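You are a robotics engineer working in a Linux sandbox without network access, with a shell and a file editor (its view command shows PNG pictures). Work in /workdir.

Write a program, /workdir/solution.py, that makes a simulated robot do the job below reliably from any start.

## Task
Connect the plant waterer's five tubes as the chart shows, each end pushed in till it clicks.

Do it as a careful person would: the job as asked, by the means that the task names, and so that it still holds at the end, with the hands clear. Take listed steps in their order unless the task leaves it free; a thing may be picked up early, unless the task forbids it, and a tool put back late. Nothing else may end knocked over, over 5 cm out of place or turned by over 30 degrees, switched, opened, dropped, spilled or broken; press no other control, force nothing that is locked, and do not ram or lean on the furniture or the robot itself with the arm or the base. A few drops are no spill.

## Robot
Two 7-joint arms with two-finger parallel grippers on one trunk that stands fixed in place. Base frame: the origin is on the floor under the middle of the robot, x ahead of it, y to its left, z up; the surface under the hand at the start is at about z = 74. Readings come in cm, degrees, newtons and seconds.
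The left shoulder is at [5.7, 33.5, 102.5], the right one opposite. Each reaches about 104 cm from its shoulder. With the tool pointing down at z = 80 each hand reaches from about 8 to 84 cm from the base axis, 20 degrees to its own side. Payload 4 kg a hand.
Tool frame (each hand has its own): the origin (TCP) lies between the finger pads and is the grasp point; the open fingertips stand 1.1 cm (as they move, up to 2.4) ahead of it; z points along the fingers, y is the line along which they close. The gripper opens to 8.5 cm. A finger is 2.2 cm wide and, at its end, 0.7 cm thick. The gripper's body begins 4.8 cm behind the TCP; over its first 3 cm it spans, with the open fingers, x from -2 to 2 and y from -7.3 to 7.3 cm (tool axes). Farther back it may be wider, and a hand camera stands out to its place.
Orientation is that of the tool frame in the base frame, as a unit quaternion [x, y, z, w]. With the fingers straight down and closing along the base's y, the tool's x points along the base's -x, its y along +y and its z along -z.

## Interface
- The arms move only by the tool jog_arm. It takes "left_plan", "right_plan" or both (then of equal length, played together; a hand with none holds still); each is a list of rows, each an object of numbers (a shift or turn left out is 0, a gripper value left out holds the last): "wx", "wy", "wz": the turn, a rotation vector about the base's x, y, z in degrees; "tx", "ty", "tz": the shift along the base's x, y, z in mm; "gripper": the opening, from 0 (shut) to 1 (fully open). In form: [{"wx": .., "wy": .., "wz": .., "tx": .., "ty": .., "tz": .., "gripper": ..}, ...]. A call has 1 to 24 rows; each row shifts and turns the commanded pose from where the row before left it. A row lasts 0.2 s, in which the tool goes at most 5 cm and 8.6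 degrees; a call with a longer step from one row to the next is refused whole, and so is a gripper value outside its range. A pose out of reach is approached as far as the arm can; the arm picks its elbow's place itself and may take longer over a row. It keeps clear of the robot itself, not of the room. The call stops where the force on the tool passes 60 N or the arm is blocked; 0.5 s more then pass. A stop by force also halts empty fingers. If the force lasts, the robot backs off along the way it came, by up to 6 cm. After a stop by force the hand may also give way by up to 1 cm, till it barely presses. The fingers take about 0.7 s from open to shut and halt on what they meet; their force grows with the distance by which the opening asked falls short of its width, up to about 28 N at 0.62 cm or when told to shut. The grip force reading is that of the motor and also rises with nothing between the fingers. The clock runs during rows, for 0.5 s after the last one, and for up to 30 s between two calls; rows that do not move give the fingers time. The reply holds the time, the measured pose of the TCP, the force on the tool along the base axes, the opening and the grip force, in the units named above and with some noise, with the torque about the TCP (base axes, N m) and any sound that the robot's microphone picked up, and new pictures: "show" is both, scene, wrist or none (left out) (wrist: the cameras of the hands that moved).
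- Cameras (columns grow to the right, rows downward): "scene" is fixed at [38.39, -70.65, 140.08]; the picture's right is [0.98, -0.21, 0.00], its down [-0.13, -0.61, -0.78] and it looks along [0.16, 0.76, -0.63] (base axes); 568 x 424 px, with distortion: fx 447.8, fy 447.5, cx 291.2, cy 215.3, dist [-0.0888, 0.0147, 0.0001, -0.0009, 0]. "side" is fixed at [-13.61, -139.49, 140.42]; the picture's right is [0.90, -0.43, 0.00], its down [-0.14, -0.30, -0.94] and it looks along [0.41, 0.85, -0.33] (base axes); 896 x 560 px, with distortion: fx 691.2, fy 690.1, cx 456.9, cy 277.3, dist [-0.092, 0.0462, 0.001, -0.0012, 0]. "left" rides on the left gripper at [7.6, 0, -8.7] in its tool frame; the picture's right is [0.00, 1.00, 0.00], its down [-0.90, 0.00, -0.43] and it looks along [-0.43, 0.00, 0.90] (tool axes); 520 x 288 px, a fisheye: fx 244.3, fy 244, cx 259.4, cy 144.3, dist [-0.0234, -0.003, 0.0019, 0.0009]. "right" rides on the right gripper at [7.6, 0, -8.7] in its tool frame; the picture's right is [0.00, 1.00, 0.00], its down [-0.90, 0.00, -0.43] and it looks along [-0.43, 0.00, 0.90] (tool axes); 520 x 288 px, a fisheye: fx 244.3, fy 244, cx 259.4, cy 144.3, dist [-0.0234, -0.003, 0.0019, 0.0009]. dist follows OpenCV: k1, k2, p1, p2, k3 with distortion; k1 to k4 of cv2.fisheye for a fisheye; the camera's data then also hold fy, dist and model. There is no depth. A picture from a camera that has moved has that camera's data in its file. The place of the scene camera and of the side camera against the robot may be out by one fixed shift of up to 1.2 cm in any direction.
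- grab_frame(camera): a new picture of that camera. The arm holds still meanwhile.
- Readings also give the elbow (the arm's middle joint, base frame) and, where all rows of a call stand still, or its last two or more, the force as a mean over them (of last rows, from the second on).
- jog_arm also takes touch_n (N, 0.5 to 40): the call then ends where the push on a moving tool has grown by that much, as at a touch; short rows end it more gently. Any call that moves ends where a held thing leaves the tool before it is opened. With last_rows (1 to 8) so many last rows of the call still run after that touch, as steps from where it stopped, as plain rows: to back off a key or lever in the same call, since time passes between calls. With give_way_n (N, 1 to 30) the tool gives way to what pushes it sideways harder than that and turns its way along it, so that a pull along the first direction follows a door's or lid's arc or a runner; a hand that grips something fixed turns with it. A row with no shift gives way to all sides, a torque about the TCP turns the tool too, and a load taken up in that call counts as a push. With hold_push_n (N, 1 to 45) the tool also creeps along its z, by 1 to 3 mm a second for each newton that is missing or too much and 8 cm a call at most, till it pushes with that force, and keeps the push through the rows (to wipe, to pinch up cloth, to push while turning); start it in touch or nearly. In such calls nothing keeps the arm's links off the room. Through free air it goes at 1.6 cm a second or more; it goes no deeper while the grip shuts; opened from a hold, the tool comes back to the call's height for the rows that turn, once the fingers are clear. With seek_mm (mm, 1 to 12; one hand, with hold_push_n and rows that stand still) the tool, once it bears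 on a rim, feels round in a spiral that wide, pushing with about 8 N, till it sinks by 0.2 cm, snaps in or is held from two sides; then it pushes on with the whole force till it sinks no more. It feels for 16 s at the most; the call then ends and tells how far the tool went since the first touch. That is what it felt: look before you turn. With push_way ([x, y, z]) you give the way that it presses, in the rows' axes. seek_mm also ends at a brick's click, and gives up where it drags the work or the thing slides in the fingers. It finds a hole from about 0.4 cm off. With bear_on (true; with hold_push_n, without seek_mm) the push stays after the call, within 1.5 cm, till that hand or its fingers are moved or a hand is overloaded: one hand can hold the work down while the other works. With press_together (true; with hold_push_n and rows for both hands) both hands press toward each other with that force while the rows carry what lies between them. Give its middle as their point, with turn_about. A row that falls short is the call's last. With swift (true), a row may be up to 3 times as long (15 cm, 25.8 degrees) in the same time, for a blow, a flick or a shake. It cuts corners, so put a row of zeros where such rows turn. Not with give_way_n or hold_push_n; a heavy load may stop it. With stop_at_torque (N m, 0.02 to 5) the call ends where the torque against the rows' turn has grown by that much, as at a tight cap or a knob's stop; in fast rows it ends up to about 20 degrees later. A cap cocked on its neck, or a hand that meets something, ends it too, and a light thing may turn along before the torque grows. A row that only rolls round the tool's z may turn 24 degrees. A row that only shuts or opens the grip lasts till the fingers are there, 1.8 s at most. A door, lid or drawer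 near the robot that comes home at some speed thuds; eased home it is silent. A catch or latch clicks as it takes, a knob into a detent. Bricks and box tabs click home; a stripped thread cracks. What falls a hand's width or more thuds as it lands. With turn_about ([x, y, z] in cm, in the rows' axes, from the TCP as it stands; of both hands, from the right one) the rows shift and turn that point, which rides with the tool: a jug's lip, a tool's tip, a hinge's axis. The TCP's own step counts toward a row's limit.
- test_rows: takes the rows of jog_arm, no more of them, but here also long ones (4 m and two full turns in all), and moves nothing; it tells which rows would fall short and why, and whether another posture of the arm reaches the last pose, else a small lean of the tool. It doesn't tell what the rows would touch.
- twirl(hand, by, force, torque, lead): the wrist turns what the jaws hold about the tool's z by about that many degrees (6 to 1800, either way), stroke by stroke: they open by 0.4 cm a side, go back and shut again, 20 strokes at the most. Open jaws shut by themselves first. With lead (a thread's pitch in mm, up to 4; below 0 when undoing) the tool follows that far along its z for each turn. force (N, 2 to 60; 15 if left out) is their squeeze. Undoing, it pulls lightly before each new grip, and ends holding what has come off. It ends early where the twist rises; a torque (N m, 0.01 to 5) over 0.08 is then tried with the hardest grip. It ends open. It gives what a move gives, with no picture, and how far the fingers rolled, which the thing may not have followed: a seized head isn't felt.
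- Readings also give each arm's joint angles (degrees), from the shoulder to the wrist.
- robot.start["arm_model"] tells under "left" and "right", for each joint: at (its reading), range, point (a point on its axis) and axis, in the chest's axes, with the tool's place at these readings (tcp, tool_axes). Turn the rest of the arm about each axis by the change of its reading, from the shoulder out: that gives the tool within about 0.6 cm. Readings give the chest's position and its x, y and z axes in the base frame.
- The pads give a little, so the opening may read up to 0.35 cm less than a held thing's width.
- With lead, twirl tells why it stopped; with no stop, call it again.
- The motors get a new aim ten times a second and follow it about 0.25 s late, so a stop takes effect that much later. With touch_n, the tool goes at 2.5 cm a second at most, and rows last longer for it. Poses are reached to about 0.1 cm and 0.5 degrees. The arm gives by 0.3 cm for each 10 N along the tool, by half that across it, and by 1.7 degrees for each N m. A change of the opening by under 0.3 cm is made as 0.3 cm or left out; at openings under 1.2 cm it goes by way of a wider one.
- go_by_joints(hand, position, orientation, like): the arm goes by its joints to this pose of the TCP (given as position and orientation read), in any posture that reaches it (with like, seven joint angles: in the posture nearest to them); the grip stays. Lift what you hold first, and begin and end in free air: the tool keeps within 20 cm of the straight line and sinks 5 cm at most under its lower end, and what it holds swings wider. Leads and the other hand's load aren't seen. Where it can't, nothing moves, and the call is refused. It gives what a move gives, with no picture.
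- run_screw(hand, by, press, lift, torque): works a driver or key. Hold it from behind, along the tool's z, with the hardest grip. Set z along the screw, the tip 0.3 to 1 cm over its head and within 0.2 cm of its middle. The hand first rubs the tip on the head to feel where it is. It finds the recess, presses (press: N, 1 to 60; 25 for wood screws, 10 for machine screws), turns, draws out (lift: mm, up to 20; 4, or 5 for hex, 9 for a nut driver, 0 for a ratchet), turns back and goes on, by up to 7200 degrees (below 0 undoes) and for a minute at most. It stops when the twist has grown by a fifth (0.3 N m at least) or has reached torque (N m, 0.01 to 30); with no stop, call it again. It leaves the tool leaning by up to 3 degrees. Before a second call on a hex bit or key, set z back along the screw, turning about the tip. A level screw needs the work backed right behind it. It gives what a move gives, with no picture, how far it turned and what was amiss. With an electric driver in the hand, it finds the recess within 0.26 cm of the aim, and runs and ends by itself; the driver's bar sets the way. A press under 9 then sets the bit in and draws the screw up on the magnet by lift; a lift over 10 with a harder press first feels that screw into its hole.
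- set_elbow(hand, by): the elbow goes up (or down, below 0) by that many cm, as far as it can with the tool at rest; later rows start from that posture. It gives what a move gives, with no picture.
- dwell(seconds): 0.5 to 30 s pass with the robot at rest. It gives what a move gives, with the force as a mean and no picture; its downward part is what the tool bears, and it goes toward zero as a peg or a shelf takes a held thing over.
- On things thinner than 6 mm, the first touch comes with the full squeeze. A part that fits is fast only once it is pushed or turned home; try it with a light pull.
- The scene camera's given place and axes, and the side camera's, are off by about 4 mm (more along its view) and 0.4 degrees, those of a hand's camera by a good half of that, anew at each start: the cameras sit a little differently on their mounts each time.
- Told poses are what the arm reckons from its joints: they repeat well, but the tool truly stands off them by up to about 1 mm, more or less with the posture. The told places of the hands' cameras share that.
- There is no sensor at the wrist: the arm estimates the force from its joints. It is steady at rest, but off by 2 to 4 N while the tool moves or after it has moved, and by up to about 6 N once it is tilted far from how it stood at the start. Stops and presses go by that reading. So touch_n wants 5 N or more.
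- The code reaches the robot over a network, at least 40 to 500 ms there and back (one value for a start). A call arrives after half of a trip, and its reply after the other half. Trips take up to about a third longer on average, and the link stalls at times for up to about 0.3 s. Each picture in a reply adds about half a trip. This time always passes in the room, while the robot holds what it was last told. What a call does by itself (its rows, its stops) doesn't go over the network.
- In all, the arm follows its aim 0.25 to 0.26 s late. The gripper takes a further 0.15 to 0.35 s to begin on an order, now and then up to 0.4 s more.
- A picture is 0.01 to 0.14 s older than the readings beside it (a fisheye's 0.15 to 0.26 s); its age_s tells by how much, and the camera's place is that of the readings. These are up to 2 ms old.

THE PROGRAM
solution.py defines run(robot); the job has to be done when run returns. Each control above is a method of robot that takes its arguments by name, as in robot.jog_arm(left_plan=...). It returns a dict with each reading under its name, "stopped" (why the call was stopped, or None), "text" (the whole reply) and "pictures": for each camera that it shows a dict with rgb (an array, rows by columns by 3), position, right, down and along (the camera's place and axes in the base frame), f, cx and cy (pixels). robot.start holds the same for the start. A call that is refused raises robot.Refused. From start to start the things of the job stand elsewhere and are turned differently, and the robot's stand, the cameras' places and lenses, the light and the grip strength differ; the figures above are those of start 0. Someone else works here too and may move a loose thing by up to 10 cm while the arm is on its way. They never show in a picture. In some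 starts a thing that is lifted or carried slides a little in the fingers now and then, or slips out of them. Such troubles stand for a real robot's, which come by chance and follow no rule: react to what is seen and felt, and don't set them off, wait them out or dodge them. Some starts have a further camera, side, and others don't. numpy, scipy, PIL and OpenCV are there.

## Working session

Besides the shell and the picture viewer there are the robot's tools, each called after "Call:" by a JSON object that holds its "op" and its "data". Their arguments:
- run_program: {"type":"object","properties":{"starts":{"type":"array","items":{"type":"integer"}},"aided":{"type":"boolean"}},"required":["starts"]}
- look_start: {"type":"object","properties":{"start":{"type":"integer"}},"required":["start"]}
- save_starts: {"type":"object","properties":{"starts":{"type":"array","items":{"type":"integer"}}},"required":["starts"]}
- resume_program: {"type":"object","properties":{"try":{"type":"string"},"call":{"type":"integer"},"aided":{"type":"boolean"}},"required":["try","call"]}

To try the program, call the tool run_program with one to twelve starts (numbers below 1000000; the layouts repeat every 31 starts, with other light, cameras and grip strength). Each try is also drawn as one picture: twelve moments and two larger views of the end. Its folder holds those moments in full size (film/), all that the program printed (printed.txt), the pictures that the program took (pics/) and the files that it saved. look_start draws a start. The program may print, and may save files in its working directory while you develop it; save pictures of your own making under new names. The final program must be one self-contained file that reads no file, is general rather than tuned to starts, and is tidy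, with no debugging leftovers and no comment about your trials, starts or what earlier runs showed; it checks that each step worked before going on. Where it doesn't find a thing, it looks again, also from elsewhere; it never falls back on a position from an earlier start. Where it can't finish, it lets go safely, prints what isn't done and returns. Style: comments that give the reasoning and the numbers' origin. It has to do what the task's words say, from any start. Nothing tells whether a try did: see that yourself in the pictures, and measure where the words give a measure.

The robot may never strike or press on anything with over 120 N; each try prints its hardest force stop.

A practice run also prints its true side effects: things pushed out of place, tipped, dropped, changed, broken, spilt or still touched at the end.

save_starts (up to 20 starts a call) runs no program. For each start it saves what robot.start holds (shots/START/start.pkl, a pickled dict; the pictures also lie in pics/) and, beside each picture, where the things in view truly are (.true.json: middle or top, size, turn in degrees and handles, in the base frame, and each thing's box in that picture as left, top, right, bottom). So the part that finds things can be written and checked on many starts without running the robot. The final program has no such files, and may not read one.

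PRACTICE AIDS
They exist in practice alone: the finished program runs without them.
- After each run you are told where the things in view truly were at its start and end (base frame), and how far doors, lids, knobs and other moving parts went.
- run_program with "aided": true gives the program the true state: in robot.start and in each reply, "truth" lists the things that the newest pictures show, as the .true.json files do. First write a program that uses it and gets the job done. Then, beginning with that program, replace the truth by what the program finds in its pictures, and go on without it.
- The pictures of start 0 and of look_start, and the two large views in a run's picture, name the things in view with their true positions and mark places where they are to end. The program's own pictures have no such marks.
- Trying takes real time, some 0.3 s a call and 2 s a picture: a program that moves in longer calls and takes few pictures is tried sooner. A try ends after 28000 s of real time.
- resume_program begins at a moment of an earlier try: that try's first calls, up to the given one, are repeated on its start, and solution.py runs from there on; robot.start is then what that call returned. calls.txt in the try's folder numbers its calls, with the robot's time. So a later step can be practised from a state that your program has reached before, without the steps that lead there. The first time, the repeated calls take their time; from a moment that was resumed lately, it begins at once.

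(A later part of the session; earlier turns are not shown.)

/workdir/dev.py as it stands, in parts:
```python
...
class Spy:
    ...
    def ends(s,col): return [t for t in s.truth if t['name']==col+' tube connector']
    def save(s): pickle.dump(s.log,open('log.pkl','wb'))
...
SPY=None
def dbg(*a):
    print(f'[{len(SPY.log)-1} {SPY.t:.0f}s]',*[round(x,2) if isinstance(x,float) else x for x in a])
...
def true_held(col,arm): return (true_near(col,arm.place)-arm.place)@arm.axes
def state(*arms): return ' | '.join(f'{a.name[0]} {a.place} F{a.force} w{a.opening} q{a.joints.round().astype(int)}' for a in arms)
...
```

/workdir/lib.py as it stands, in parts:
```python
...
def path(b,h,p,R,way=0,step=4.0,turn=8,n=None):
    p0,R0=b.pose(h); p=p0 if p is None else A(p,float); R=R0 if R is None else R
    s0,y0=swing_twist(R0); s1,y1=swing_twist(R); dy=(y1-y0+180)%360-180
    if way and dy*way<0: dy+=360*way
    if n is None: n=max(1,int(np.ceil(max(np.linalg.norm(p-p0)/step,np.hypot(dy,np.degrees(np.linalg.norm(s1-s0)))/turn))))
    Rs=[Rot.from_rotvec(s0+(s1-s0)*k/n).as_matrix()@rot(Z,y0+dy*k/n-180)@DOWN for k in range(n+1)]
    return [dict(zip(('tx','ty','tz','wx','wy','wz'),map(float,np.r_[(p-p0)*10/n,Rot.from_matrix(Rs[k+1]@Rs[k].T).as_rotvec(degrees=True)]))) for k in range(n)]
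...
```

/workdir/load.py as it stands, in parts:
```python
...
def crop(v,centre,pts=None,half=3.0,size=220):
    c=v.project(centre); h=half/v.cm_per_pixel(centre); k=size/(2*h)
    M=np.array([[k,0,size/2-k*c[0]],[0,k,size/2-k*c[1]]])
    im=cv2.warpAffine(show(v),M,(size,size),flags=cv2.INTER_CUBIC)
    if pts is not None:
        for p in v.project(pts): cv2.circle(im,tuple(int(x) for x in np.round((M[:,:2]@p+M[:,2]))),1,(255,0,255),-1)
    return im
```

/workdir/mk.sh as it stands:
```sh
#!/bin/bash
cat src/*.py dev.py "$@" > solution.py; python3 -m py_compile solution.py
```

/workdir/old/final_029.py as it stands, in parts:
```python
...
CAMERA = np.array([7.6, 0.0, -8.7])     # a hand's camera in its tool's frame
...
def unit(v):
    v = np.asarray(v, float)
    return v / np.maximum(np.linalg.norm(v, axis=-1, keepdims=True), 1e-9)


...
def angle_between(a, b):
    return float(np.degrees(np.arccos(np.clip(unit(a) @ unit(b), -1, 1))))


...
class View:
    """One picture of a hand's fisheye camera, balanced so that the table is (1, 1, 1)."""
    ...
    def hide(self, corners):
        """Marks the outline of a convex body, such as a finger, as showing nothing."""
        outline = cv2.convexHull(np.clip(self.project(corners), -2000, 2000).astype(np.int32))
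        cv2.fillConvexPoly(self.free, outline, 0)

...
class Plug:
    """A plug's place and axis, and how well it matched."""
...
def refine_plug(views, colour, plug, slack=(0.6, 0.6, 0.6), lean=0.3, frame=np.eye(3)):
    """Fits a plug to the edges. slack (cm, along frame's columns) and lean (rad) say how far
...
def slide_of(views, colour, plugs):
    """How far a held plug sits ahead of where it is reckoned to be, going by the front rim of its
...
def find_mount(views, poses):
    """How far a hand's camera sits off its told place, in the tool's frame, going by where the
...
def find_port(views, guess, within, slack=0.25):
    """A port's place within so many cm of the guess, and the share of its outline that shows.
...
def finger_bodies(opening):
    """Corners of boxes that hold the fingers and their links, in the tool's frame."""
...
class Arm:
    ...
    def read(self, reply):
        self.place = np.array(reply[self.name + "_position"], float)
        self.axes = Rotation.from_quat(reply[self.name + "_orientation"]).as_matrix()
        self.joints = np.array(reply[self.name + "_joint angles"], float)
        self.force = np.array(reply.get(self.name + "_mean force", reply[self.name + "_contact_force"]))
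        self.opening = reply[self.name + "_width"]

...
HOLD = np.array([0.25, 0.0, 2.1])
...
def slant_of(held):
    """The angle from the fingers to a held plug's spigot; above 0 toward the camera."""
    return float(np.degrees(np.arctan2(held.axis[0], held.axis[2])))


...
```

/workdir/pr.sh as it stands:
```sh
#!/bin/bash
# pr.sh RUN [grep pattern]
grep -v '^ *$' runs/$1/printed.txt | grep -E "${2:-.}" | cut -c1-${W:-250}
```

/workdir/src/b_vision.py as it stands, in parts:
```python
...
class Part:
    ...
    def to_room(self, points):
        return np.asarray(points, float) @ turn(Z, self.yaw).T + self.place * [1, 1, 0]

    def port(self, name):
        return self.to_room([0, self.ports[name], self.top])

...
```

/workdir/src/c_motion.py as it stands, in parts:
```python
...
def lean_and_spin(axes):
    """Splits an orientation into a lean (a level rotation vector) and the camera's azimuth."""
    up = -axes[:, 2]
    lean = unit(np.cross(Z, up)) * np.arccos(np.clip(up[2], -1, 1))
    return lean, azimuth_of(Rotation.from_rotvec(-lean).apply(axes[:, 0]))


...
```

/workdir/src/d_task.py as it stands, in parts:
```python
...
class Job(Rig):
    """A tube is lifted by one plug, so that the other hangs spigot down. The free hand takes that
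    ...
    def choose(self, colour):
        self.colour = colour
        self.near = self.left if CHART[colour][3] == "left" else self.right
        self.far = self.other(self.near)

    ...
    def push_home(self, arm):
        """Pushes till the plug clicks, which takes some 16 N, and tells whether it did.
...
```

View /workdir/tmp/a.png

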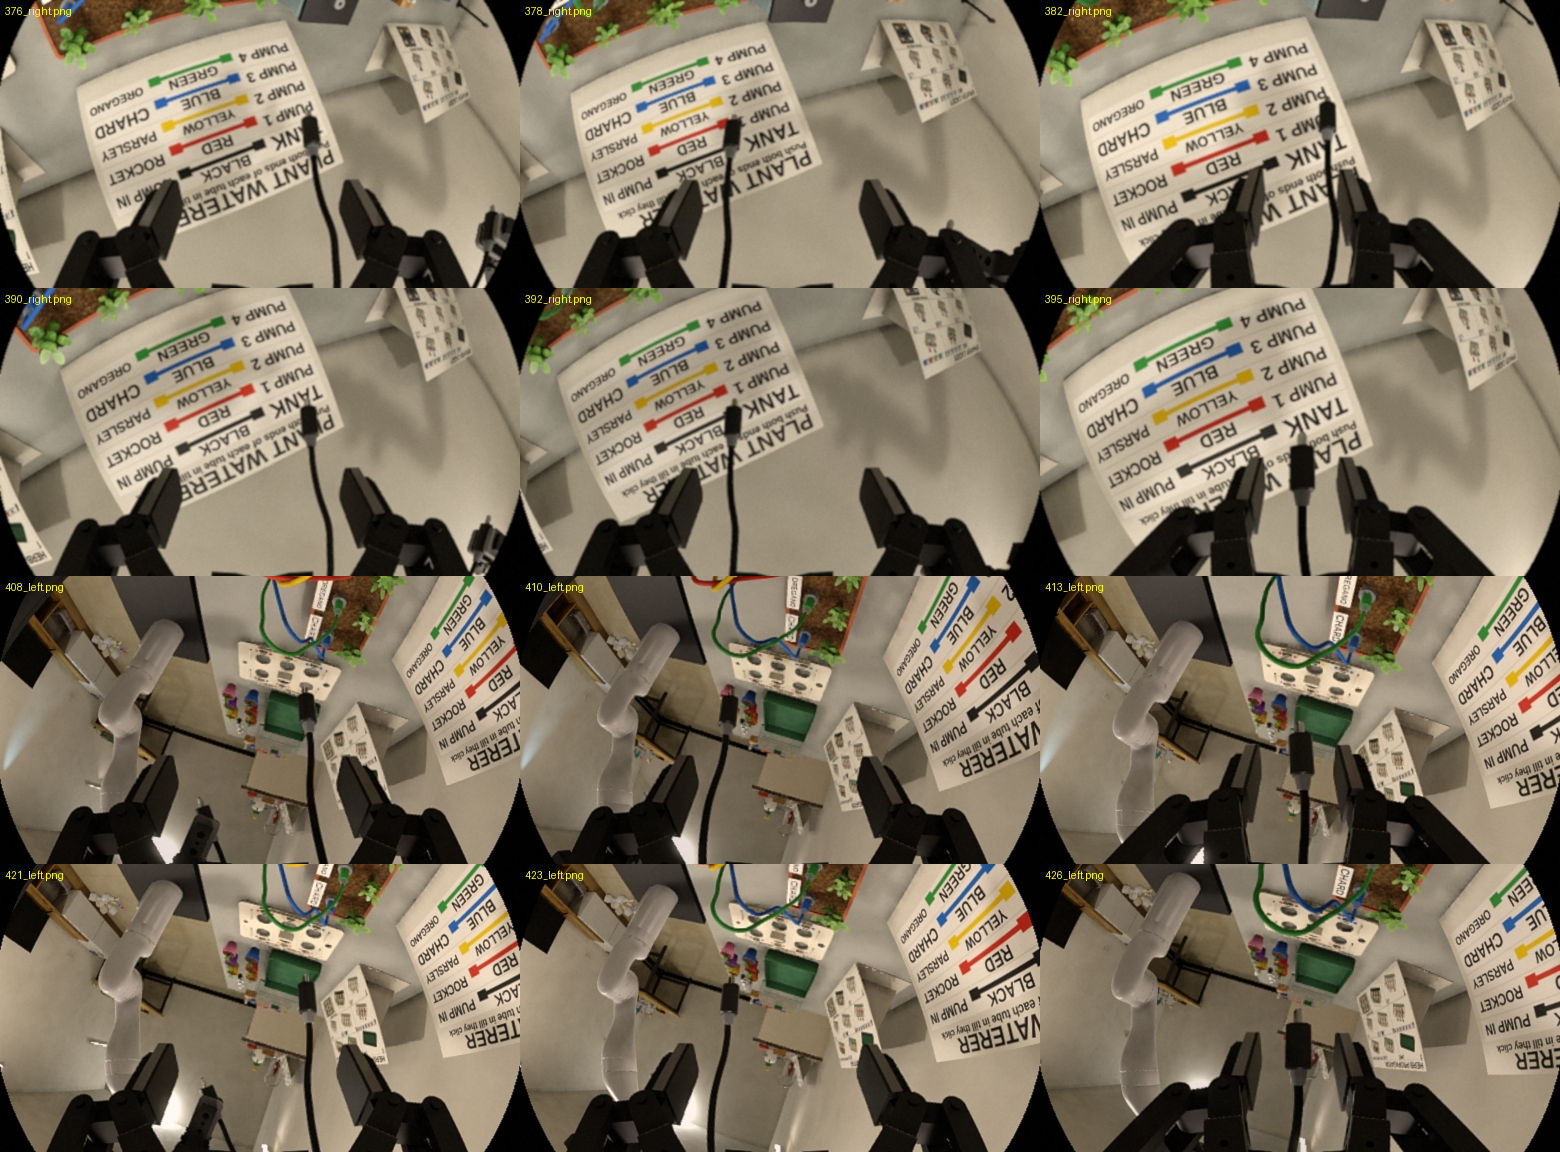

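```bash
cd /workdir && ls runs/029_start166/pics | grep png | sed 's/.png//' | tr '\n' ' '; python3 - <<'EOF'
from PIL import Image, ImageDraw
import glob,os
fs=sorted(glob.glob('runs/029_start166/pics/*.png'))
sel=fs[48:96]
im=Image.new('RGB',(260*6,144*8))
for k,f in enumerate(sel):
    p=Image.open(f).convert('RGB').resize((260,144)); ImageDraw.Draw(p).text((5,5),os.path.basename(f),fill='yellow'); im.paste(p,(260*(k%6),144*(k//6)))
im.save('tmp/a.png')
EOF
```

```text
000_left 000_right 000_scene 000_side 003_left 007_right 009_left 012_right 017_right 021_right 023_right 028_right 043_left 045_left 048_left 050_left 054_left 064_right 066_right 069_right 072_right 075_right 079_right 082_right 083_left 086_right 087_left 089_right 090_left 107_right 110_right 114_right 118_right 131_left 133_left 136_left 138_left 141_left 151_right 153_right 155_right 157_right 161_right 164_right 167_right 168_left 170_right 172_left 174_right 175_left 191_left 196_left 198_left 201_left 214_right 216_right 218_right 220_right 224_right 233_left 235_left 237_left 239_left 242_left 245_left 249_left 250_right 252_left 253_right 255_left 256_right 281_left 283_left 285_left 287_left 290_left 293_left 296_left 297_right 299_left 300_right 303_left 304_right 320_left 323_left 325_left 328_left 340_right 342_right 344_right 347_right 350_right 352_right 354_right 356_right 359_right 368_left 370_left 372_left 374_left 377_left 380_left 383_left 384_right 386_left 387_right 389_left 390_right 406_left 411_left 413_left 416_left 428_right 430_right 432_right 434_right 437_right 446_left 448_left 450_left 452_left 455_left 458_right 461_right 462_left 464_right 465_left 467_right 468_left 483_left 487_right 
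```

View /workdir/tmp/a.png

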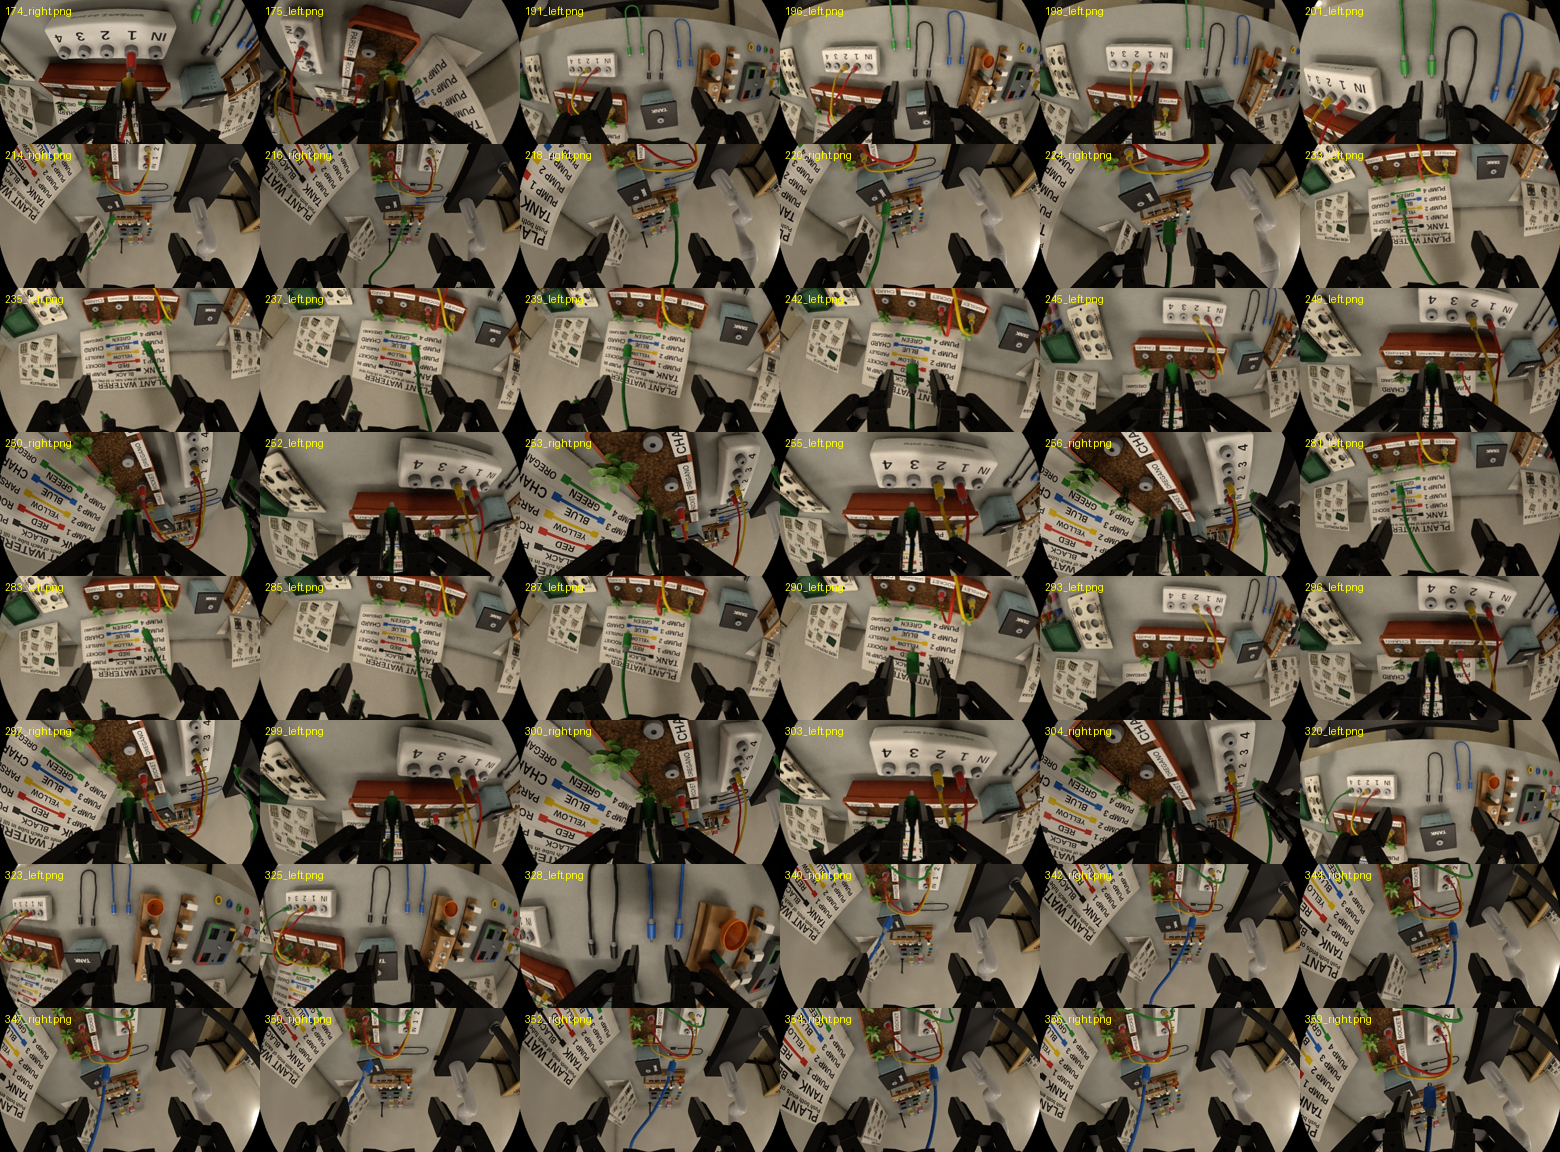

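```bash
cd /workdir && python3 - <<'EOF'
from PIL import Image, ImageDraw
d='runs/029_start166/pics/'
rows=[['237','239','242','245','255'],['285','287','290','293','303']]
im=Image.new('RGB',(330*5,2*540))
for r,row in enumerate(rows):
    for k,n in enumerate(row):
        p=Image.open(d+n+'_left.png').convert('RGB')
        x={0:255,1:160}.get(k,205)
        p=p.crop((x,90,x+110,270)).resize((330,540),Image.LANCZOS); ImageDraw.Draw(p).text((5,5),n,fill='yellow'); im.paste(p,(330*k,540*r))
im.save('tmp/a.png')
EOF
sed -n 200,250p runs/029_start166/calls.txt | tr '\n' ';'; ls runs/029_start166/film
```

```text
200 445.9 s grab_frame;201 449.8 s jog_arm;202 450.4 s grab_frame;203 452.2 s jog_arm;204 454.0 s jog_arm;205 454.5 s grab_frame;206 456.3 s jog_arm;207 458.9 s jog_arm;208 459.5 s grab_frame;209 461.5 s jog_arm;210 463.6 s jog_arm;211 464.2 s grab_frame;212 464.8 s grab_frame;213 466.7 s jog_arm;214 467.2 s grab_frame;215 467.9 s grab_frame;216 469.7 s jog_arm;217 470.2 s grab_frame;218 470.9 s grab_frame;219 472.5 s jog_arm;220 473.8 s jog_arm;221 475.5 s jog_arm;222 478.5 s jog_arm;223 479.7 s jog_arm;224 482.4 s jog_arm;225 483.7 s jog_arm;226 486.9 s jog_arm;227 488.2 s jog_arm;228 491.6 s jog_arm;229 492.9 s jog_arm;230 496.4 s jog_arm;231 497.7 s jog_arm;232 499.0 s jog_arm;233 500.6 s jog_arm;234 501.9 s jog_arm;235 503.8 s jog_arm;236 505.9 s jog_arm;237 509.9 s go_by_joints;238 511.1 s jog_arm;239 512.8 s jog_arm;240 515.5 s dwell;241 516.0 s grab_frame;242 517.6 s jog_arm;243 518.1 s grab_frame;244 519.9 s jog_arm;245 520.4 s grab_frame;246 524.3 s jog_arm;247 524.9 s grab_frame;248 526.2 s jog_arm;249 528.0 s jog_arm;250 528.5 s grab_frame;00_0s.png
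01_33s.png
02_78s.png
03_113s.png
04_162s.png
05_206s.png
06_294s.png
07_372s.png
08_515s.png
09_637s.png
10_837s.png
11_924s.png
```

View /workdir/tmp/a.png

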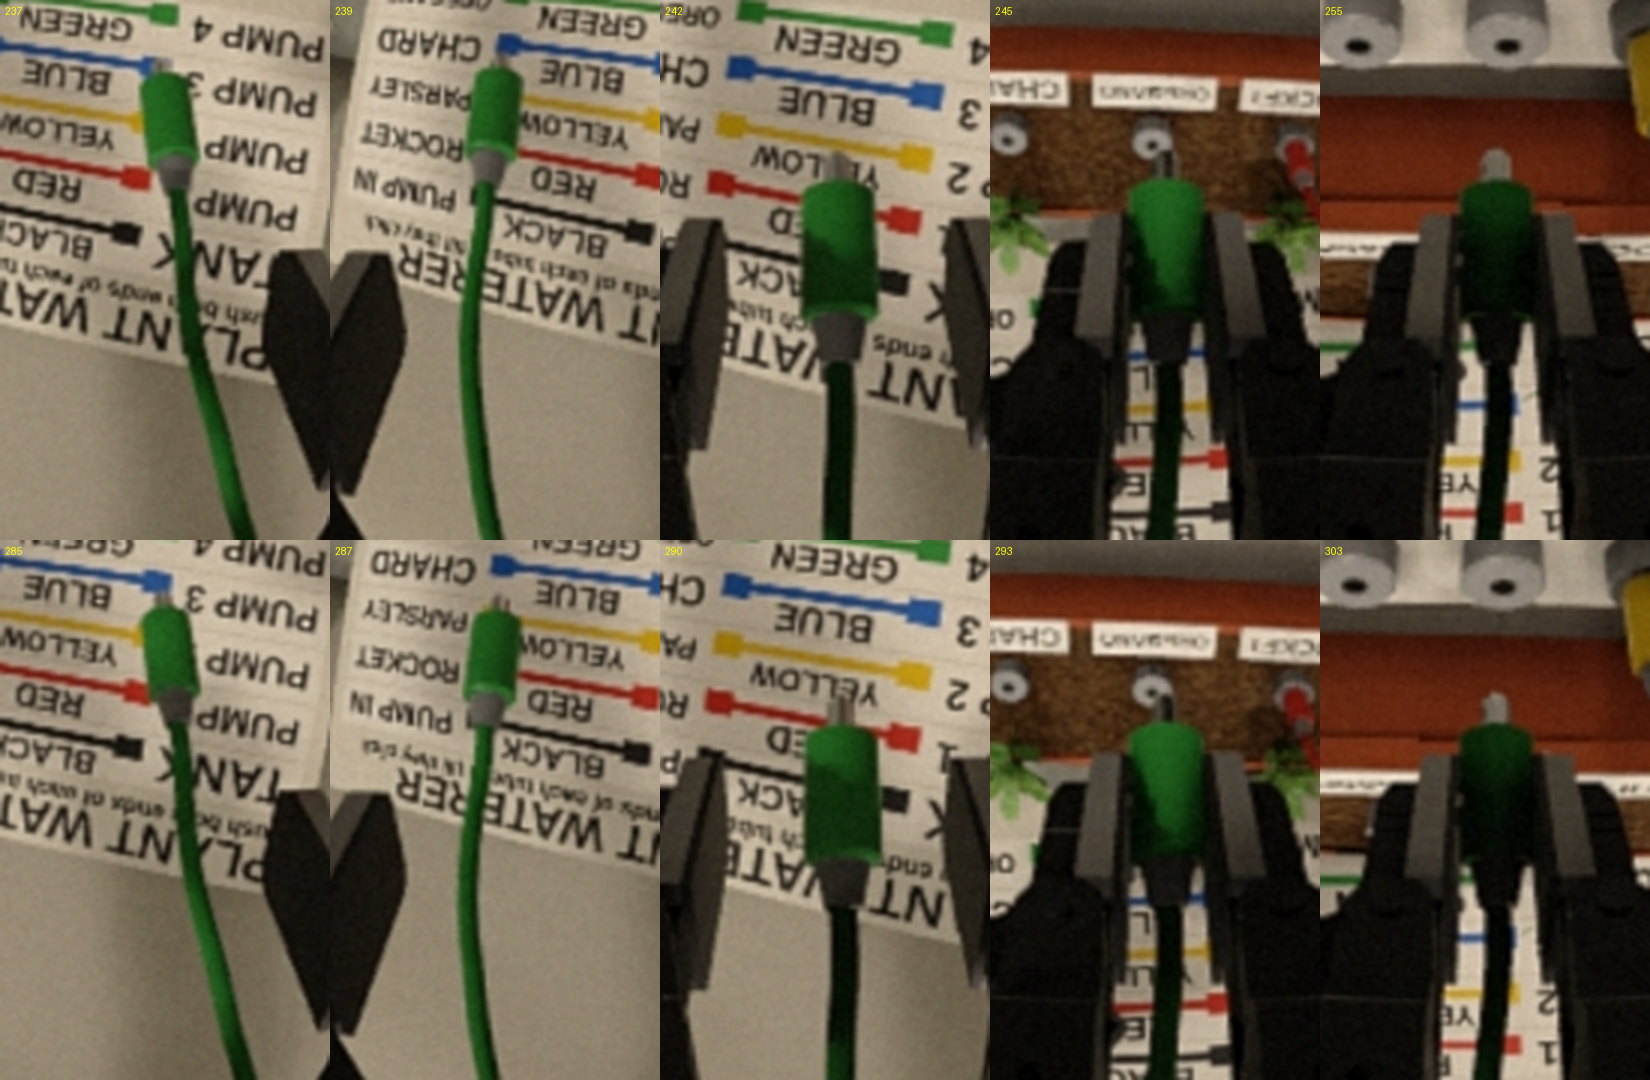

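```bash
cd /workdir && ./mk.sh && tail -3 solution.py
```

```text
    try: _run(spy)
    except Exception: print(traceback.format_exc())
    finally: spy.save(); print('.'+' '*2950); print('real',round(_time.time()-t0),'sim',spy.t,'calls',len(spy.log)-1)
```

Call:
{"op": "run_program", "data": {"starts": [166], "aided": true}}

```text
start 166: the program ran to its end; ended at 821 s after 384 calls; force stops 0; side effects: none; picture: runs/030_start166/film.png
truly, at the start (base frame, cm): blue tube middle [29.5, 31.1, 74.4]; blue tube connector middle [38.6, 34.2, 74.7], turned -85.0 degrees; blue tube connector middle [39.0, 29.8, 74.7], turned -85.0 degrees; black tube middle [34.0, 21.4, 74.4]; black tube connector middle [43.5, 23.4, 74.7], turned -92.0 degrees; black tube connector middle [43.4, 19.0, 74.7], turned -92.0 degrees; green tube middle [24.9, 13.8, 74.4]; green tube connector middle [34.1, 16.7, 74.7], turned -86.0 degrees; green tube connector middle [34.4, 12.3, 74.7], turned -86.0 degrees; red tube middle [32.8, -15.5, 74.4]; red tube connector middle [42.5, -15.2, 74.7], turned -101.0 degrees; red tube connector middle [41.6, -19.5, 74.7], turned -101.0 degrees; yellow tube middle [26.2, -24.8, 74.4]; yellow tube connector middle [35.7, -22.7, 74.7], turned -91.0 degrees; yellow tube connector middle [35.6, -27.1, 74.7], turned -91.0 degrees; dip tube middle [45.2, 40.5, 79.9], turned 90.0 degrees
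truly, at the end (base frame, cm): blue tube middle [45.9, -11.6, 90.2]; blue tube connector middle [52.6, -18.4, 82.9], turned 136.0 degrees; blue tube connector middle [39.7, -6.0, 80.7], turned 118.0 degrees; black tube middle [47.7, 12.9, 90.3]; black tube connector middle [40.0, 5.4, 80.7], turned 66.0 degrees; black tube connector middle [55.2, 22.7, 86.3], turned 26.0 degrees; green tube middle [46.1, -9.0, 90.6]; green tube connector middle [52.9, -10.2, 82.9], turned 139.0 degrees; green tube connector middle [39.6, -9.8, 80.7], turned 121.0 degrees; red tube middle [45.9, 0.1, 90.7]; red tube connector middle [53.3, -2.0, 82.9], turned -176.0 degrees; red tube connector middle [39.9, 1.6, 80.7], turned -148.0 degrees; yellow tube middle [46.9, 0.8, 90.3]; yellow tube connector middle [39.8, -2.2, 80.7], turned 66.0 degrees; yellow tube connector middle [53.7, 6.2, 82.9], turned 39.0 degrees; dip tube middle [45.2, 40.5, 79.9], turned 90.0 degrees
                                                                                                                                                                                                                                                                                                                                                                                                                                                                                                                                                                                                                                                                                                                                                                                                                                                                                                                                                                                                                                                                                                                                                                                                                                                                                                                                                                                                                                                                                    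                                                                                                                                                                                                                                                                                                                                                                                                                                                                                                                                                                                                                                                                                                                                                                                                                                                                                                                                                                                                                                                                                 
real 2781 sim 820.9 calls 384
```

```bash
cd /workdir && python3 final.py && cat runs/029_start166/pics/237_left.json | head -c 900; echo; W=170 ./pr.sh 030_start166 'mount|close|last|took|port|slide|pushed|DONE' | sed -n 1,75p | cut -c1-175
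```

```text
unused in port_outline {'_view'}
unused def run
1436 lines
{"position": [29.82, -2.41, 114.3], "right": [0.0805, 0.9502, -0.3012], "down": [0.4969, 0.2236, 0.8385], "along": [0.8641, -0.2172, -0.4541], "f": 244.3, "cx": 259.4, "cy": 144.3, "fy": 244.0, "dist": [-0.0234, -0.003, 0.0019, 0.0009], "model": "fisheye", "age_s": 0.199}
[10 12s] mount [-0.34 -0.18 -0.23]
[10 12s] mount [-0.    0.15 -0.11]
[39 91s] close [ 50.45  -4.12 102.22] [-0.3  -0.09 -0.95] 1.0 true [ 0.05  0.12 -0.02]
[42 95s] last 0.26 true [ 0.09  0.06 -0.07]
[43 97s] took l [ 50.95  -2.97 103.9 ] F[0.49 1.84 2.5 ] w1.41 q[ -10   48  -59   72   -2   66 -131] [0.23 0.   2.06] true [0.34 0.07 2.01]
[56 126s] close [ 46.13   3.18 104.5 ] [ 0.03  0.28 -0.96] 1.0 true [-0.03  0.12 -0.  ]
[59 130s] last 0.27 true [0.03 0.12 0.01]
[60 133s] took r [ 45.06   2.63 106.22] F[-2.77 -1.36 -1.02] w1.36 q[  2  19 -66 107  64  46  79] [ 0.22 -0.    2.1 ] true [ 0.25 -0.01  2.07]
[72 146s] port [39.4   2.12 79.6 ] [39.97  1.46 79.46] 0.89
[72 146s] slide right 0.06 true -0.05
[72 146s] port [53.22 -2.18 81.8 ] [53.32 -2.03 81.71] 0.98
[72 146s] slide left -0.05 true -0.03
[76 156s] pushed right [-0.05  0.1  -0.96] [-0.4  2.  -0.3] 1.36 1 [0.22 0.05 2.14]
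[78 161s] pushed left [ 0.01 -0.03 -0.93] [ 1.7 -0.5  3. ] 1.41 2 [0.31 0.   2.09]
[79 162s] DONE red
[112 236s] close [ 49.85   4.13 102.05] [-0.32  0.06 -0.94] 1.0 true [0.05 0.07 0.05]
[115 240s] last 0.14 true [ 0.03  0.03 -0.09]
[116 242s] took l [ 50.49   4.9  103.94] F[1.58 3.24 2.14] w1.41 q[ -14   46  -58   69    3   78 -131] [ 0.35 -0.    2.07] true [0.39 0.02 2.02]
[129 272s] close [ 47.94   2.11 102.07] [-0.01  0.29 -0.96] 1.0 true [-0.04  0.09  0.03]
[132 277s] last 0.16 true [ 0.03  0.09 -0.02]
[133 279s] took r [ 46.91   1.44 103.79] F[-1.58 -0.77 -1.03] w1.41 q[ -2  22 -65 109  65  41  80] [0.16 0.   2.08] true [0.21 0.05 2.06]
[145 292s] port [39.97 -2.36 79.6 ] [39.86 -2.33 79.52] 0.85
[145 292s] slide right 0.07 true 0.05
[145 292s] port [53.75  6.21 81.8 ] [53.72  6.16 81.7 ] 0.91
[145 292s] slide left 0.05 true 0.01
[149 302s] pushed right [ 0.03  0.1  -0.92] [ 1.8  2.  -0.8] 1.41 3 [0.26 0.04 2.11]
[151 306s] pushed left [ 0.01 -0.02 -0.94] [ 2.5 -2.2  3.7] 1.41 4 [0.43 0.01 2.08]
[152 307s] DONE yellow
[185 403s] close [ 49.84  -4.01 101.91] [-0.31 -0.05 -0.95] 1.0 true [-0.04 -0.09 -0.01]
[188 407s] last 0.13 true [ 0.09  0.03 -0.04]
[189 410s] took r [ 50.44  -4.94 103.76] F[-0.22 -0.81  0.66] w1.41 q[ -15   45  -58   72    2   76 -129] [0.24 0.   2.16] true [ 0.31 -0.04  2.09]
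[202 439s] close [ 47.82  -2.13 102.07] [-0.01 -0.29 -0.96] 1.0 true [ 0.08  0.03 -0.07]
[205 443s] last 0.3 true [-0.03  0.05  0.09]
[206 446s] took l [ 46.85  -1.46 103.82] F[ 1.43 -1.13  1.77] w1.41 q[ -6  27 -74 109  70  48  77] [ 0.22 -0.    2.04] true [0.22 0.   2.19]
[218 459s] port [39.86 -9.97 79.6 ] [39.62 -9.83 79.55] 0.86
[218 459s] slide left -0.08 true 0.05
[218 459s] port [ 52.85 -10.32  81.8 ] [ 53.02 -10.24  81.69] 0.87
[218 459s] slide right -0.06 true 0.01
[222 469s] pushed left [ 0.   -0.03 -0.86] [-0.2 -0.9  0.4] 1.41 5 [0.29 0.04 2.16]
[224 474s] pushed right [-0.05  0.06 -1.02] [-0.3  1.7 -1.1] 1.41 6 [0.26 0.04 2.13]
[225 475s] DONE green
[258 554s] close [ 49.76  -4.21 102.04] [-0.32 -0.07 -0.95] 0.98 true [-0.06  0.01  0.06]
[261 557s] last 0.13 true [-0.03  0.07 -0.02]
[262 560s] took r [ 50.33  -5.09 103.93] F[-0.62  1.4  -1.26] w1.41 q[ -14   45  -58   70    2   78 -130] [0.24 0.   2.1 ] true [0.26 0.02 2.2 ]
[275 589s] close [ 47.88  -2.33 102.6 ] [-0.01 -0.28 -0.96] 0.89 true [-0.08  0.03  0.1 ]
[278 593s] last 0.23 true [ 0.   -0.   -0.13]
[279 595s] took l [ 46.88  -1.7  104.4 ] F[-1.08  0.4   2.33] w1.41 q[ -5  27 -74 107  69  50  79] [ 0.17 -0.    1.98] true [ 0.24 -0.02  2.01]
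[291 609s] port [39.62 -6.01 79.6 ] [39.65 -6.05 79.55] 0.9
[291 609s] slide left 0.0 true 0.14
[291 609s] port [ 52.59 -18.48  81.8 ] [ 52.65 -18.43  81.71] 0.9
[291 609s] slide right -0.05 true 0.04
[295 619s] pushed left [ 0.06  0.04 -1.06] [ 3.2 -2.1  1.3] 1.41 7 [ 0.14 -0.01  1.93]
[297 623s] pushed right [-0.13 -0.   -1.09] [-0.1 -0.7 -4.3] 1.41 8 [ 0.15 -0.07  2.06]
[298 624s] DONE blue
[332 706s] close [ 47.81   3.82 102.73] [-0.09  0.32 -0.94] 0.97 true [-0.11  0.08 -0.03]
[335 710s] last 0.55 true [ 0.12  0.08 -0.01]
[336 712s] took r [ 46.99   3.1  104.54] F[-3.29 -1.3   1.  ] w1.41 q[ -1  23 -64 104  56  42  90] [0.23 0.   2.09] true [0.38 0.01 2.06]
[349 742s] close [ 47.01  -3.41 101.67] [-0.29 -0.05 -0.96] 0.91 true [0.09 0.01 0.03]
[352 746s] last 0.61 true [-0.03  0.08 -0.05]
[353 749s] took l [ 47.53  -2.35 103.46] F[1.21 2.07 4.24] w1.41 q[ -10   42  -54   80   -7   62 -128] [ 0.29 -0.    2.09] true [ 0.29 -0.03  2.1 ]
[365 764s] port [39.65  5.41 79.6 ] [39.99  5.26 79.57] 0.9
[365 764s] slide right -0.01 true -0.03
[365 764s] port [55.6 22.5 85.2] [55.2  22.72 85.13] 0.95
[365 764s] slide left -0.07 true 0.02
[369 774s] pushed right [ 0.08  0.09 -0.93] [-3.5  0.1  0.6] 1.41 9 [0.3  0.07 2.13]
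[371 779s] pushed left [ 0.01 -0.04 -0.94] [ 1.7 -3.2  5.4] 1.41 10 [ 0.32 -0.    2.14]
[372 780s] DONE black
```

```bash
cd /workdir && cat > t70.py <<'EOF'
import json,sys,glob,os
exec(open('old/final_029.py').read())
from PIL import Image
np.set_printoptions(precision=2,suppress=True,linewidth=200)
d='runs/029_start166/pics/'
CAM=np.array([[0,1,0],[-0.9,0,-0.43],[-0.43,0,0.9]],float); CAM=unit(CAM)
def pic(n):
    p=json.load(open(d+n+'.json')); p['rgb']=np.array(Image.open(d+n+'.png').convert('RGB')); return p
def pose(p):
    A=np.array([p[k] for k in('right','down','along')]); ax=A.T@CAM
    u,_,vt=np.linalg.svd(ax); ax=u@vt
    return np.array(p['position'])-ax@CAMERA,ax
p0=pic('003_left'); grey=View(p0).grey
mount=find_mount([View(p0),View(pic('009_left'),grey)],[pose(p0),pose(pic('009_left'))]); print('mount',mount)
def view(n,op):
    p=pic(n+'_left'); pl,ax=pose(p); v=View(p,grey,ax@mount)
    for c in finger_bodies(op): v.hide(pl+c@ax.T)
    v.pose=pl,ax; return v
for a,b in ((['237','239','242'],['249','252','255']),(['285','287','290'],['296','299','303'])):
    vs=[view(n,o) for n,o in zip(a,(8.5,8.5,4))]
    pl,ax=vs[2].pose
    g=Plug(pl+ax@HOLD,ax@[np.sin(np.radians(35)),0,np.cos(np.radians(35))])
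    f=refine_plug(vs[:2],'green',g); f3=refine_plug(vs,'green',f)
    for q in (f,f3):
        h=Plug((q.place-pl)@ax,q.axis@ax); print('held',h.place,h.axis,round(slant_of(h),1),h.tip,q.score)
    ws=[view(n,1.41) for n in b]
    for w in ws: print('  pose',w.pose[0],'tilt',round(angle_between(-Z,w.pose[1][:,2]),1),'tip',w.pose[0]+w.pose[1]@h.tip)
    for guess in ([39.86,-9.97,79.6],[39.5,-9.8,79.6]): print('  port',find_port(ws,np.array(guess),1.5))
    h=Plug(h.place*[1,0,1],h.axis*[1,0,1])
    print('  slide',slide_of(ws,'green',[Plug(w.pose[0]+w.pose[1]@h.place,w.pose[1]@h.axis) for w in ws]))
EOF
python3 t70.py
```

```text
mount [-0.21 -0.23 -0.21]
held [0.27 0.01 2.16] [ 0.57 -0.    0.82] 35.0 [1.47 0.01 3.88] 1.0
held [0.27 0.02 2.12] [0.57 0.   0.82] 35.0 [1.48 0.02 3.84] 0.9270833333333334
  pose [ 36.39 -10.03  93.49] tilt 34.5 tip [ 37.35 -10.01  89.49]
  pose [ 36.31 -13.53  88.03] tilt 35.0 tip [ 37.31 -13.53  84.04]
  pose [36.32 -6.5  88.04] tilt 34.8 tip [37.3  -6.45 84.04]
  port (array([39.51, -9.9 , 79.46]), 0.8425925925925926)
  port (array([39.51, -9.9 , 79.46]), 0.8333333333333334)
  slide -0.10864063154295686
held [0.15 0.07 2.21] [0.58 0.   0.82] 35.2 [1.37 0.08 3.93] 1.0
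held [0.17 0.08 2.16] [0.58 0.   0.81] 35.5 [1.39 0.09 3.87] 0.90625
  pose [35.91 -9.89 93.49] tilt 35.3 tip [37.01 -9.78 89.53]
  pose [ 35.93 -13.38  87.97] tilt 35.4 tip [ 37.04 -13.31  84.01]
  pose [36.01 -6.39 88.02] tilt 35.6 tip [37.14 -6.29 84.06]
  port (array([39.26, -9.91, 79.53]), 0.8425925925925926)
  port (array([39.27, -9.9 , 79.53]), 0.8425925925925926)
  slide -0.11327257997817933
```

```bash
cd /workdir && cat > probe.py <<'EOF'

def _run(robot):
    robot.start.setdefault('arm_model', ARM_MODEL)
    job=Job(robot); job.choose('green'); arm=job.left
    arm.held=Plug([0.27,0,2.12],[0.57,0,0.82]); arm.grey=None
    def show(tag):
        robot.grab_frame(camera='left')
        dbg(tag,state(arm),'tip',arm.to_room(arm.held).tip,[(e['centre'],e.get('tilt')) for e in SPY.ends('green')],true_held('green',arm),[t for t in SPY.truth if 'pump' in t['name']][:1])
    show('hover')
    job.parts['pump'].place=np.array([39.51,-9.9,0]); job.parts['pump'].yaw=0.0
    job.parts['pump'].place=job.parts['pump'].place+(np.array([39.51,-9.9,79.6])-job.port(arm))*[1,1,0]
    job.approach=lambda a: lean_and_spin(robot_axes)[1]
    robot_axes=arm.axes.copy()
    push=job.push
    def p(a,f): push(a,f); show('after')
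    job.push=p
    try: print(job.push_home(arm))
    except Mishap as m: print(m)
    show('end')
EOF
python3 - <<'EOF'
import pickle
L=pickle.load(open('runs/030_start166/log.pkl','rb'))
m=L[0][2]['arm_model']
import json,numpy as np
s=json.dumps(m,default=lambda o:np.asarray(o).tolist())
open('probe_all.py','w').write('\nARM_MODEL='+s+'\n'+open('probe.py').read())
EOF
./mk.sh probe_all.py
```

```text
(no output)
```

Call:
{"op": "resume_program", "data": {"try": "029_start166", "call": 221, "aided": true}}

```text
start 166: the program crashed; ended at 476 s after 0 calls; force stops 0; side effects: wt green tube a is still touched; wt green tube b is still touched; picture: runs/031_start166/film.png
truly, at the start (base frame, cm): blue tube middle [29.5, 31.1, 74.4]; blue tube connector middle [38.6, 34.2, 74.7], turned -85.0 degrees; blue tube connector middle [39.0, 29.8, 74.7], turned -85.0 degrees; black tube middle [34.0, 21.4, 74.4]; black tube connector middle [43.5, 23.4, 74.7], turned -92.0 degrees; black tube connector middle [43.4, 19.0, 74.7], turned -92.0 degrees; green tube middle [24.9, 13.8, 74.4]; green tube connector middle [34.1, 16.7, 74.7], turned -86.0 degrees; green tube connector middle [34.4, 12.3, 74.7], turned -86.0 degrees; red tube middle [32.8, -15.5, 74.4]; red tube connector middle [42.5, -15.2, 74.7], turned -101.0 degrees; red tube connector middle [41.6, -19.5, 74.7], turned -101.0 degrees; yellow tube middle [26.2, -24.8, 74.4]; yellow tube connector middle [35.7, -22.7, 74.7], turned -91.0 degrees; yellow tube connector middle [35.6, -27.1, 74.7], turned -91.0 degrees; dip tube middle [45.2, 40.5, 79.9], turned 90.0 degrees
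truly, at the end (base frame, cm): blue tube middle [29.5, 31.1, 74.4]; blue tube connector middle [38.6, 34.2, 74.7], turned -85.0 degrees; blue tube connector middle [39.0, 29.8, 74.7], turned -85.0 degrees; black tube middle [34.0, 21.4, 74.4]; black tube connector middle [43.5, 23.4, 74.7], turned -92.0 degrees; black tube connector middle [43.4, 19.0, 74.7], turned -92.0 degrees; green tube middle [45.9, -9.8, 92.1]; green tube connector middle [39.6, -9.9, 82.0], turned -34.0 degrees; green tube connector middle [53.0, -10.3, 84.4], turned -8.0 degrees; red tube middle [46.3, 0.0, 90.7]; red tube connector middle [53.3, -2.0, 82.9], turned -179.0 degrees; red tube connector middle [39.9, 1.6, 80.7], turned -148.0 degrees; yellow tube middle [46.0, 1.9, 90.4]; yellow tube connector middle [53.7, 6.2, 82.9], turned 180.0 degrees; yellow tube connector middle [39.8, -2.2, 80.7], turned -147.0 degrees; herb trough middle [54.8, -6.2, 79.6], turned -93.0 degrees
le_as_main
  File "<frozen runpy>", line 88, in _run_code
          ~~~~~~~~~~~~~~^^^^^^^^^^^^^^^
  File "<frozen runpy>", line 294, in run_path
  File "<frozen runpy>", line 98, in _run_module_code
  File "<frozen runpy>", line 88, in _run_code
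  File "solution.py", line 1500, in <module>
    ARM_MODEL={"left": {"at": [-28.24, 18.51, -48.52, 82.27, 13.81, 85.38, 160.1], "range": [[-175.0, 175.0], [-126.0, 126.0], [-175.0, 175.0], [2.0, 145.0], [-175.0, 175.0], [-117.0, 117.0], [-175.0, 175.0]], "point": [[6.0, 33.0, -12.84], [5.75, 33.47, 0.0], [11.33, 37.19, 19.95], [17.01, 39.77, 40.05], [36.35, 32.11, 38.52], [46.27, 28.5, 37.67], [46.26, 28.48, 20.92]], "axis": [[0.0, 0.0, -1.0], [-0.4732, 0.881, 0.0], [0.2796, 0.1502, 0.9483], [0.3125, 0.9197, -0.2378], [0.9372, -0.3393, -0.0807], [0.3404, 0.9403, 0.0001], [-0.0001, 0.0001, -1.0]], "slides": [false, false, false, false, false, false, false], "tcp": [46.26, 28.49, 6.72], "tool_axes": [[-1.0, 0.0, 0.0001], [0.0, 1.0, 0.0001], [-0.0001, 0.0001, -1.0]]}, "right": {"at": [-3.78, 17.7, -40.26, 81.07, 11.3, 85.35, 143.99], "range": [[-175.0, 175.0], [-126.0, 126.0], [-175.0, 175.0], [2.0, 145.0], [-175.0, 175.0], [-117.0, 117.0], [-175.0, 175.0]], "point": [[6.0, -33.0, -12.84], [5.96, -33.54, 0.0], [12.3, -34.59, 20.04], [18.33, -34.5, 40.21], [34.76, -21.77, 38.64], [43.29, -15.54, 37.78], [43.26, -15.51, 21.04]], "axis": [[0.0, 0.0, 1.0], [0.0659, 0.9978, 0.0], [-0.3033, 0.02, -0.9527], [-0.5641, 0.802, 0.1965], [-0.8058, -0.5866, 0.0812], [-0.5885, 0.8085, 0.0012], [0.0008, -0.0009, 1.0]], "slides": [false, false, false, false, false, false, false], "tcp": [43.25, -15.5, 6.83], "tool_axes": [[-1.0, -0.0007, 0.0008], [-0.0007, 1.0, 0.0009], [-0.0008, 0.0009, -1.0]]}}
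                                                                                                                                                                                                                                                                                                                                                                                                                                                                                                                                                                                          ^^^^^
NameError: name 'false' is not defined. Did you mean: 'False'?
```

```bash
cd /workdir && sed -i 's/false/False/g' probe_all.py && ./mk.sh probe_all.py
```

```text
(no output)
```

Call:
{"op": "resume_program", "data": {"try": "029_start166", "call": 221, "aided": true}}

```text
start 166: the program ran to its end; ended at 480 s after 4 calls; force stops 0; side effects: wt green tube a is still touched; wt green tube b is still touched; picture: runs/032_start166/film.png
truly, at the start (base frame, cm): blue tube middle [29.5, 31.1, 74.4]; blue tube connector middle [38.6, 34.2, 74.7], turned -85.0 degrees; blue tube connector middle [39.0, 29.8, 74.7], turned -85.0 degrees; black tube middle [34.0, 21.4, 74.4]; black tube connector middle [43.5, 23.4, 74.7], turned -92.0 degrees; black tube connector middle [43.4, 19.0, 74.7], turned -92.0 degrees; green tube middle [24.9, 13.8, 74.4]; green tube connector middle [34.1, 16.7, 74.7], turned -86.0 degrees; green tube connector middle [34.4, 12.3, 74.7], turned -86.0 degrees; red tube middle [32.8, -15.5, 74.4]; red tube connector middle [42.5, -15.2, 74.7], turned -101.0 degrees; red tube connector middle [41.6, -19.5, 74.7], turned -101.0 degrees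; yellow tube middle [26.2, -24.8, 74.4]; yellow tube connector middle [35.7, -22.7, 74.7], turned -91.0 degrees; yellow tube connector middle [35.6, -27.1, 74.7], turned -91.0 degrees; dip tube middle [45.2, 40.5, 79.9], turned 90.0 degrees
truly, at the end (base frame, cm): blue tube middle [29.5, 31.1, 74.4]; blue tube connector middle [38.6, 34.2, 74.7], turned -85.0 degrees; blue tube connector middle [39.0, 29.8, 74.7], turned -85.0 degrees; black tube middle [34.0, 21.4, 74.4]; black tube connector middle [43.5, 23.4, 74.7], turned -92.0 degrees; black tube connector middle [43.4, 19.0, 74.7], turned -92.0 degrees; green tube middle [45.3, -9.8, 91.4]; green tube connector middle [39.6, -9.8, 80.7], turned -35.0 degrees; green tube connector middle [53.1, -10.4, 84.4], turned -8.0 degrees; red tube middle [46.3, 0.0, 90.7]; red tube connector middle [53.3, -2.0, 82.9], turned -179.0 degrees; red tube connector middle [39.9, 1.6, 80.7], turned -148.0 degrees; yellow tube middle [46.0, 1.9, 90.4]; yellow tube connector middle [53.7, 6.2, 82.9], turned 180.0 degrees; yellow tube connector middle [39.8, -2.2, 80.7], turned -147.0 degrees; drip pump middle [38.6, -2.2, 76.8], turned -91.0 degrees
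                                                                                                                                                                                                                                                                                                                                                                                                                                                                                                                                                                                                                                                                                                                                                                                                                                                                                                                                                                                                                                                                                                                                                                                                                                                                                                                                                                                                                                                                                                                                                                                                                                                                                                                                                                                                                                                                                                                                                                                                                                                                                                                                                                                                                                                                                                                                                                                                                                                                                                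                                                                         
real 21 sim 479.7 calls 4
```

```bash
cd /workdir && W=420 ./pr.sh 032_start166 | head -20; python3 - <<'EOF'
import pickle
L=pickle.load(open('/workdir/runs/032_start166/log.pkl','rb'))
for n,k,r in L[2:3]: print(r['text'])
EOF
```

```text
   [0 0] NEW herb trough [54.8 -6.2 79.6]
[1 0s] hover l [38.55 -9.89 84.  ] F[-0.2 -0.9  2.4] w1.36 q[ 41  52 -49 103  84  70  48] tip [39.56 -9.86 80.01] [([39.6, -9.9, 82.1], 4), ([53.0, -10.4, 84.4], 1)] [ 0.24 -0.03  2.16] []
   [2 479.7] jog_arm stopped: stopped in row 16 (left hand): the force on the tool changed by as much as was asked; the commanded pose now lies on the row's line, as far along as the tool got | ['heard: snap']
   [2 479.7] NEW drip pump [38.6 -2.2 76.8]
[2 480s] pushed left [ 0.05  0.09 -0.93] [ 3.7 -3.6  2.4] 1.36 1 [0.24 0.01 2.22]
[3 480s] after l [38.49 -9.81 82.64] F[ 3.7 -3.6  2.4] w1.36 q[ 42  53 -47 104  86  70  45] tip [39.56 -9.81 78.67] [([39.6, -9.8, 80.7], 0), ([53.1, -10.4, 84.4], 1)] [0.24 0.01 2.22] [{'name': 'drip pump', 'centre': [38.6, -2.2, 76.8], 'size': [20.0, 8.0, 5.6], 'yaw': -91.0, 'tilt': 0, 'foot_top_z': [74.0, 79.6]}]
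True
[4 480s] end l [38.49 -9.81 82.64] F[ 3.7 -3.6  2.4] w1.36 q[ 42  53 -47 104  86  70  45] tip [39.56 -9.81 78.67] [([39.6, -9.8, 80.7], 0), ([53.1, -10.4, 84.4], 1)] [0.24 0.01 2.22] [{'name': 'drip pump', 'centre': [38.6, -2.2, 76.8], 'size': [20.0, 8.0, 5.6], 'yaw': -91.0, 'tilt': 0, 'foot_top_z': [74.0, 79.6]}]
.                                                                                                                                                                                                                                                                                                                                                                                                                                   
real 21 sim 479.7 calls 4
time_s: 479.7
left_position: [38.49, -9.81, 82.64]
left_orientation: [-0.002, 0.951, 0.0, 0.309]
left_contact_force: [3.7, -3.6, 2.4]
left_ft_torque: [0.1, 0.27, 0.32]
left_width: 1.36
left_finger_force: 23.4
left_joint angles: [42.4, 52.6, -47.1, 103.9, 86.0, 69.5, 45.3]
left_elbow: [30.99, 11.21, 128.39]
right_position: [52.61, -11.23, 86.24]
right_orientation: [-0.513, 0.804, 0.162, 0.255]
right_contact_force: [-0.9, -0.3, -1.5]
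right_ft_torque: [0.14, -0.26, 0.1]
right_width: 1.41
right_finger_force: 24.3
right_joint angles: [-22.0, 41.4, -44.5, 113.9, -3.7, 12.5, -120.5]
right_elbow: [31.21, -43.99, 134.28]
left joints allow a turn about the tool's z of: [120.0, -220.0]
chest position: [-0.0, 0.01, 102.47]
chest axes: [[1.0, 0.0, -0.0001], [0.0, 1.0, 0.0], [0.0001, 0.0, 1.0]]
heard: snap
stopped in row 16 (left hand): the force on the tool changed by as much as was asked; the commanded pose now lies on the row's line, as far along as the tool got
```

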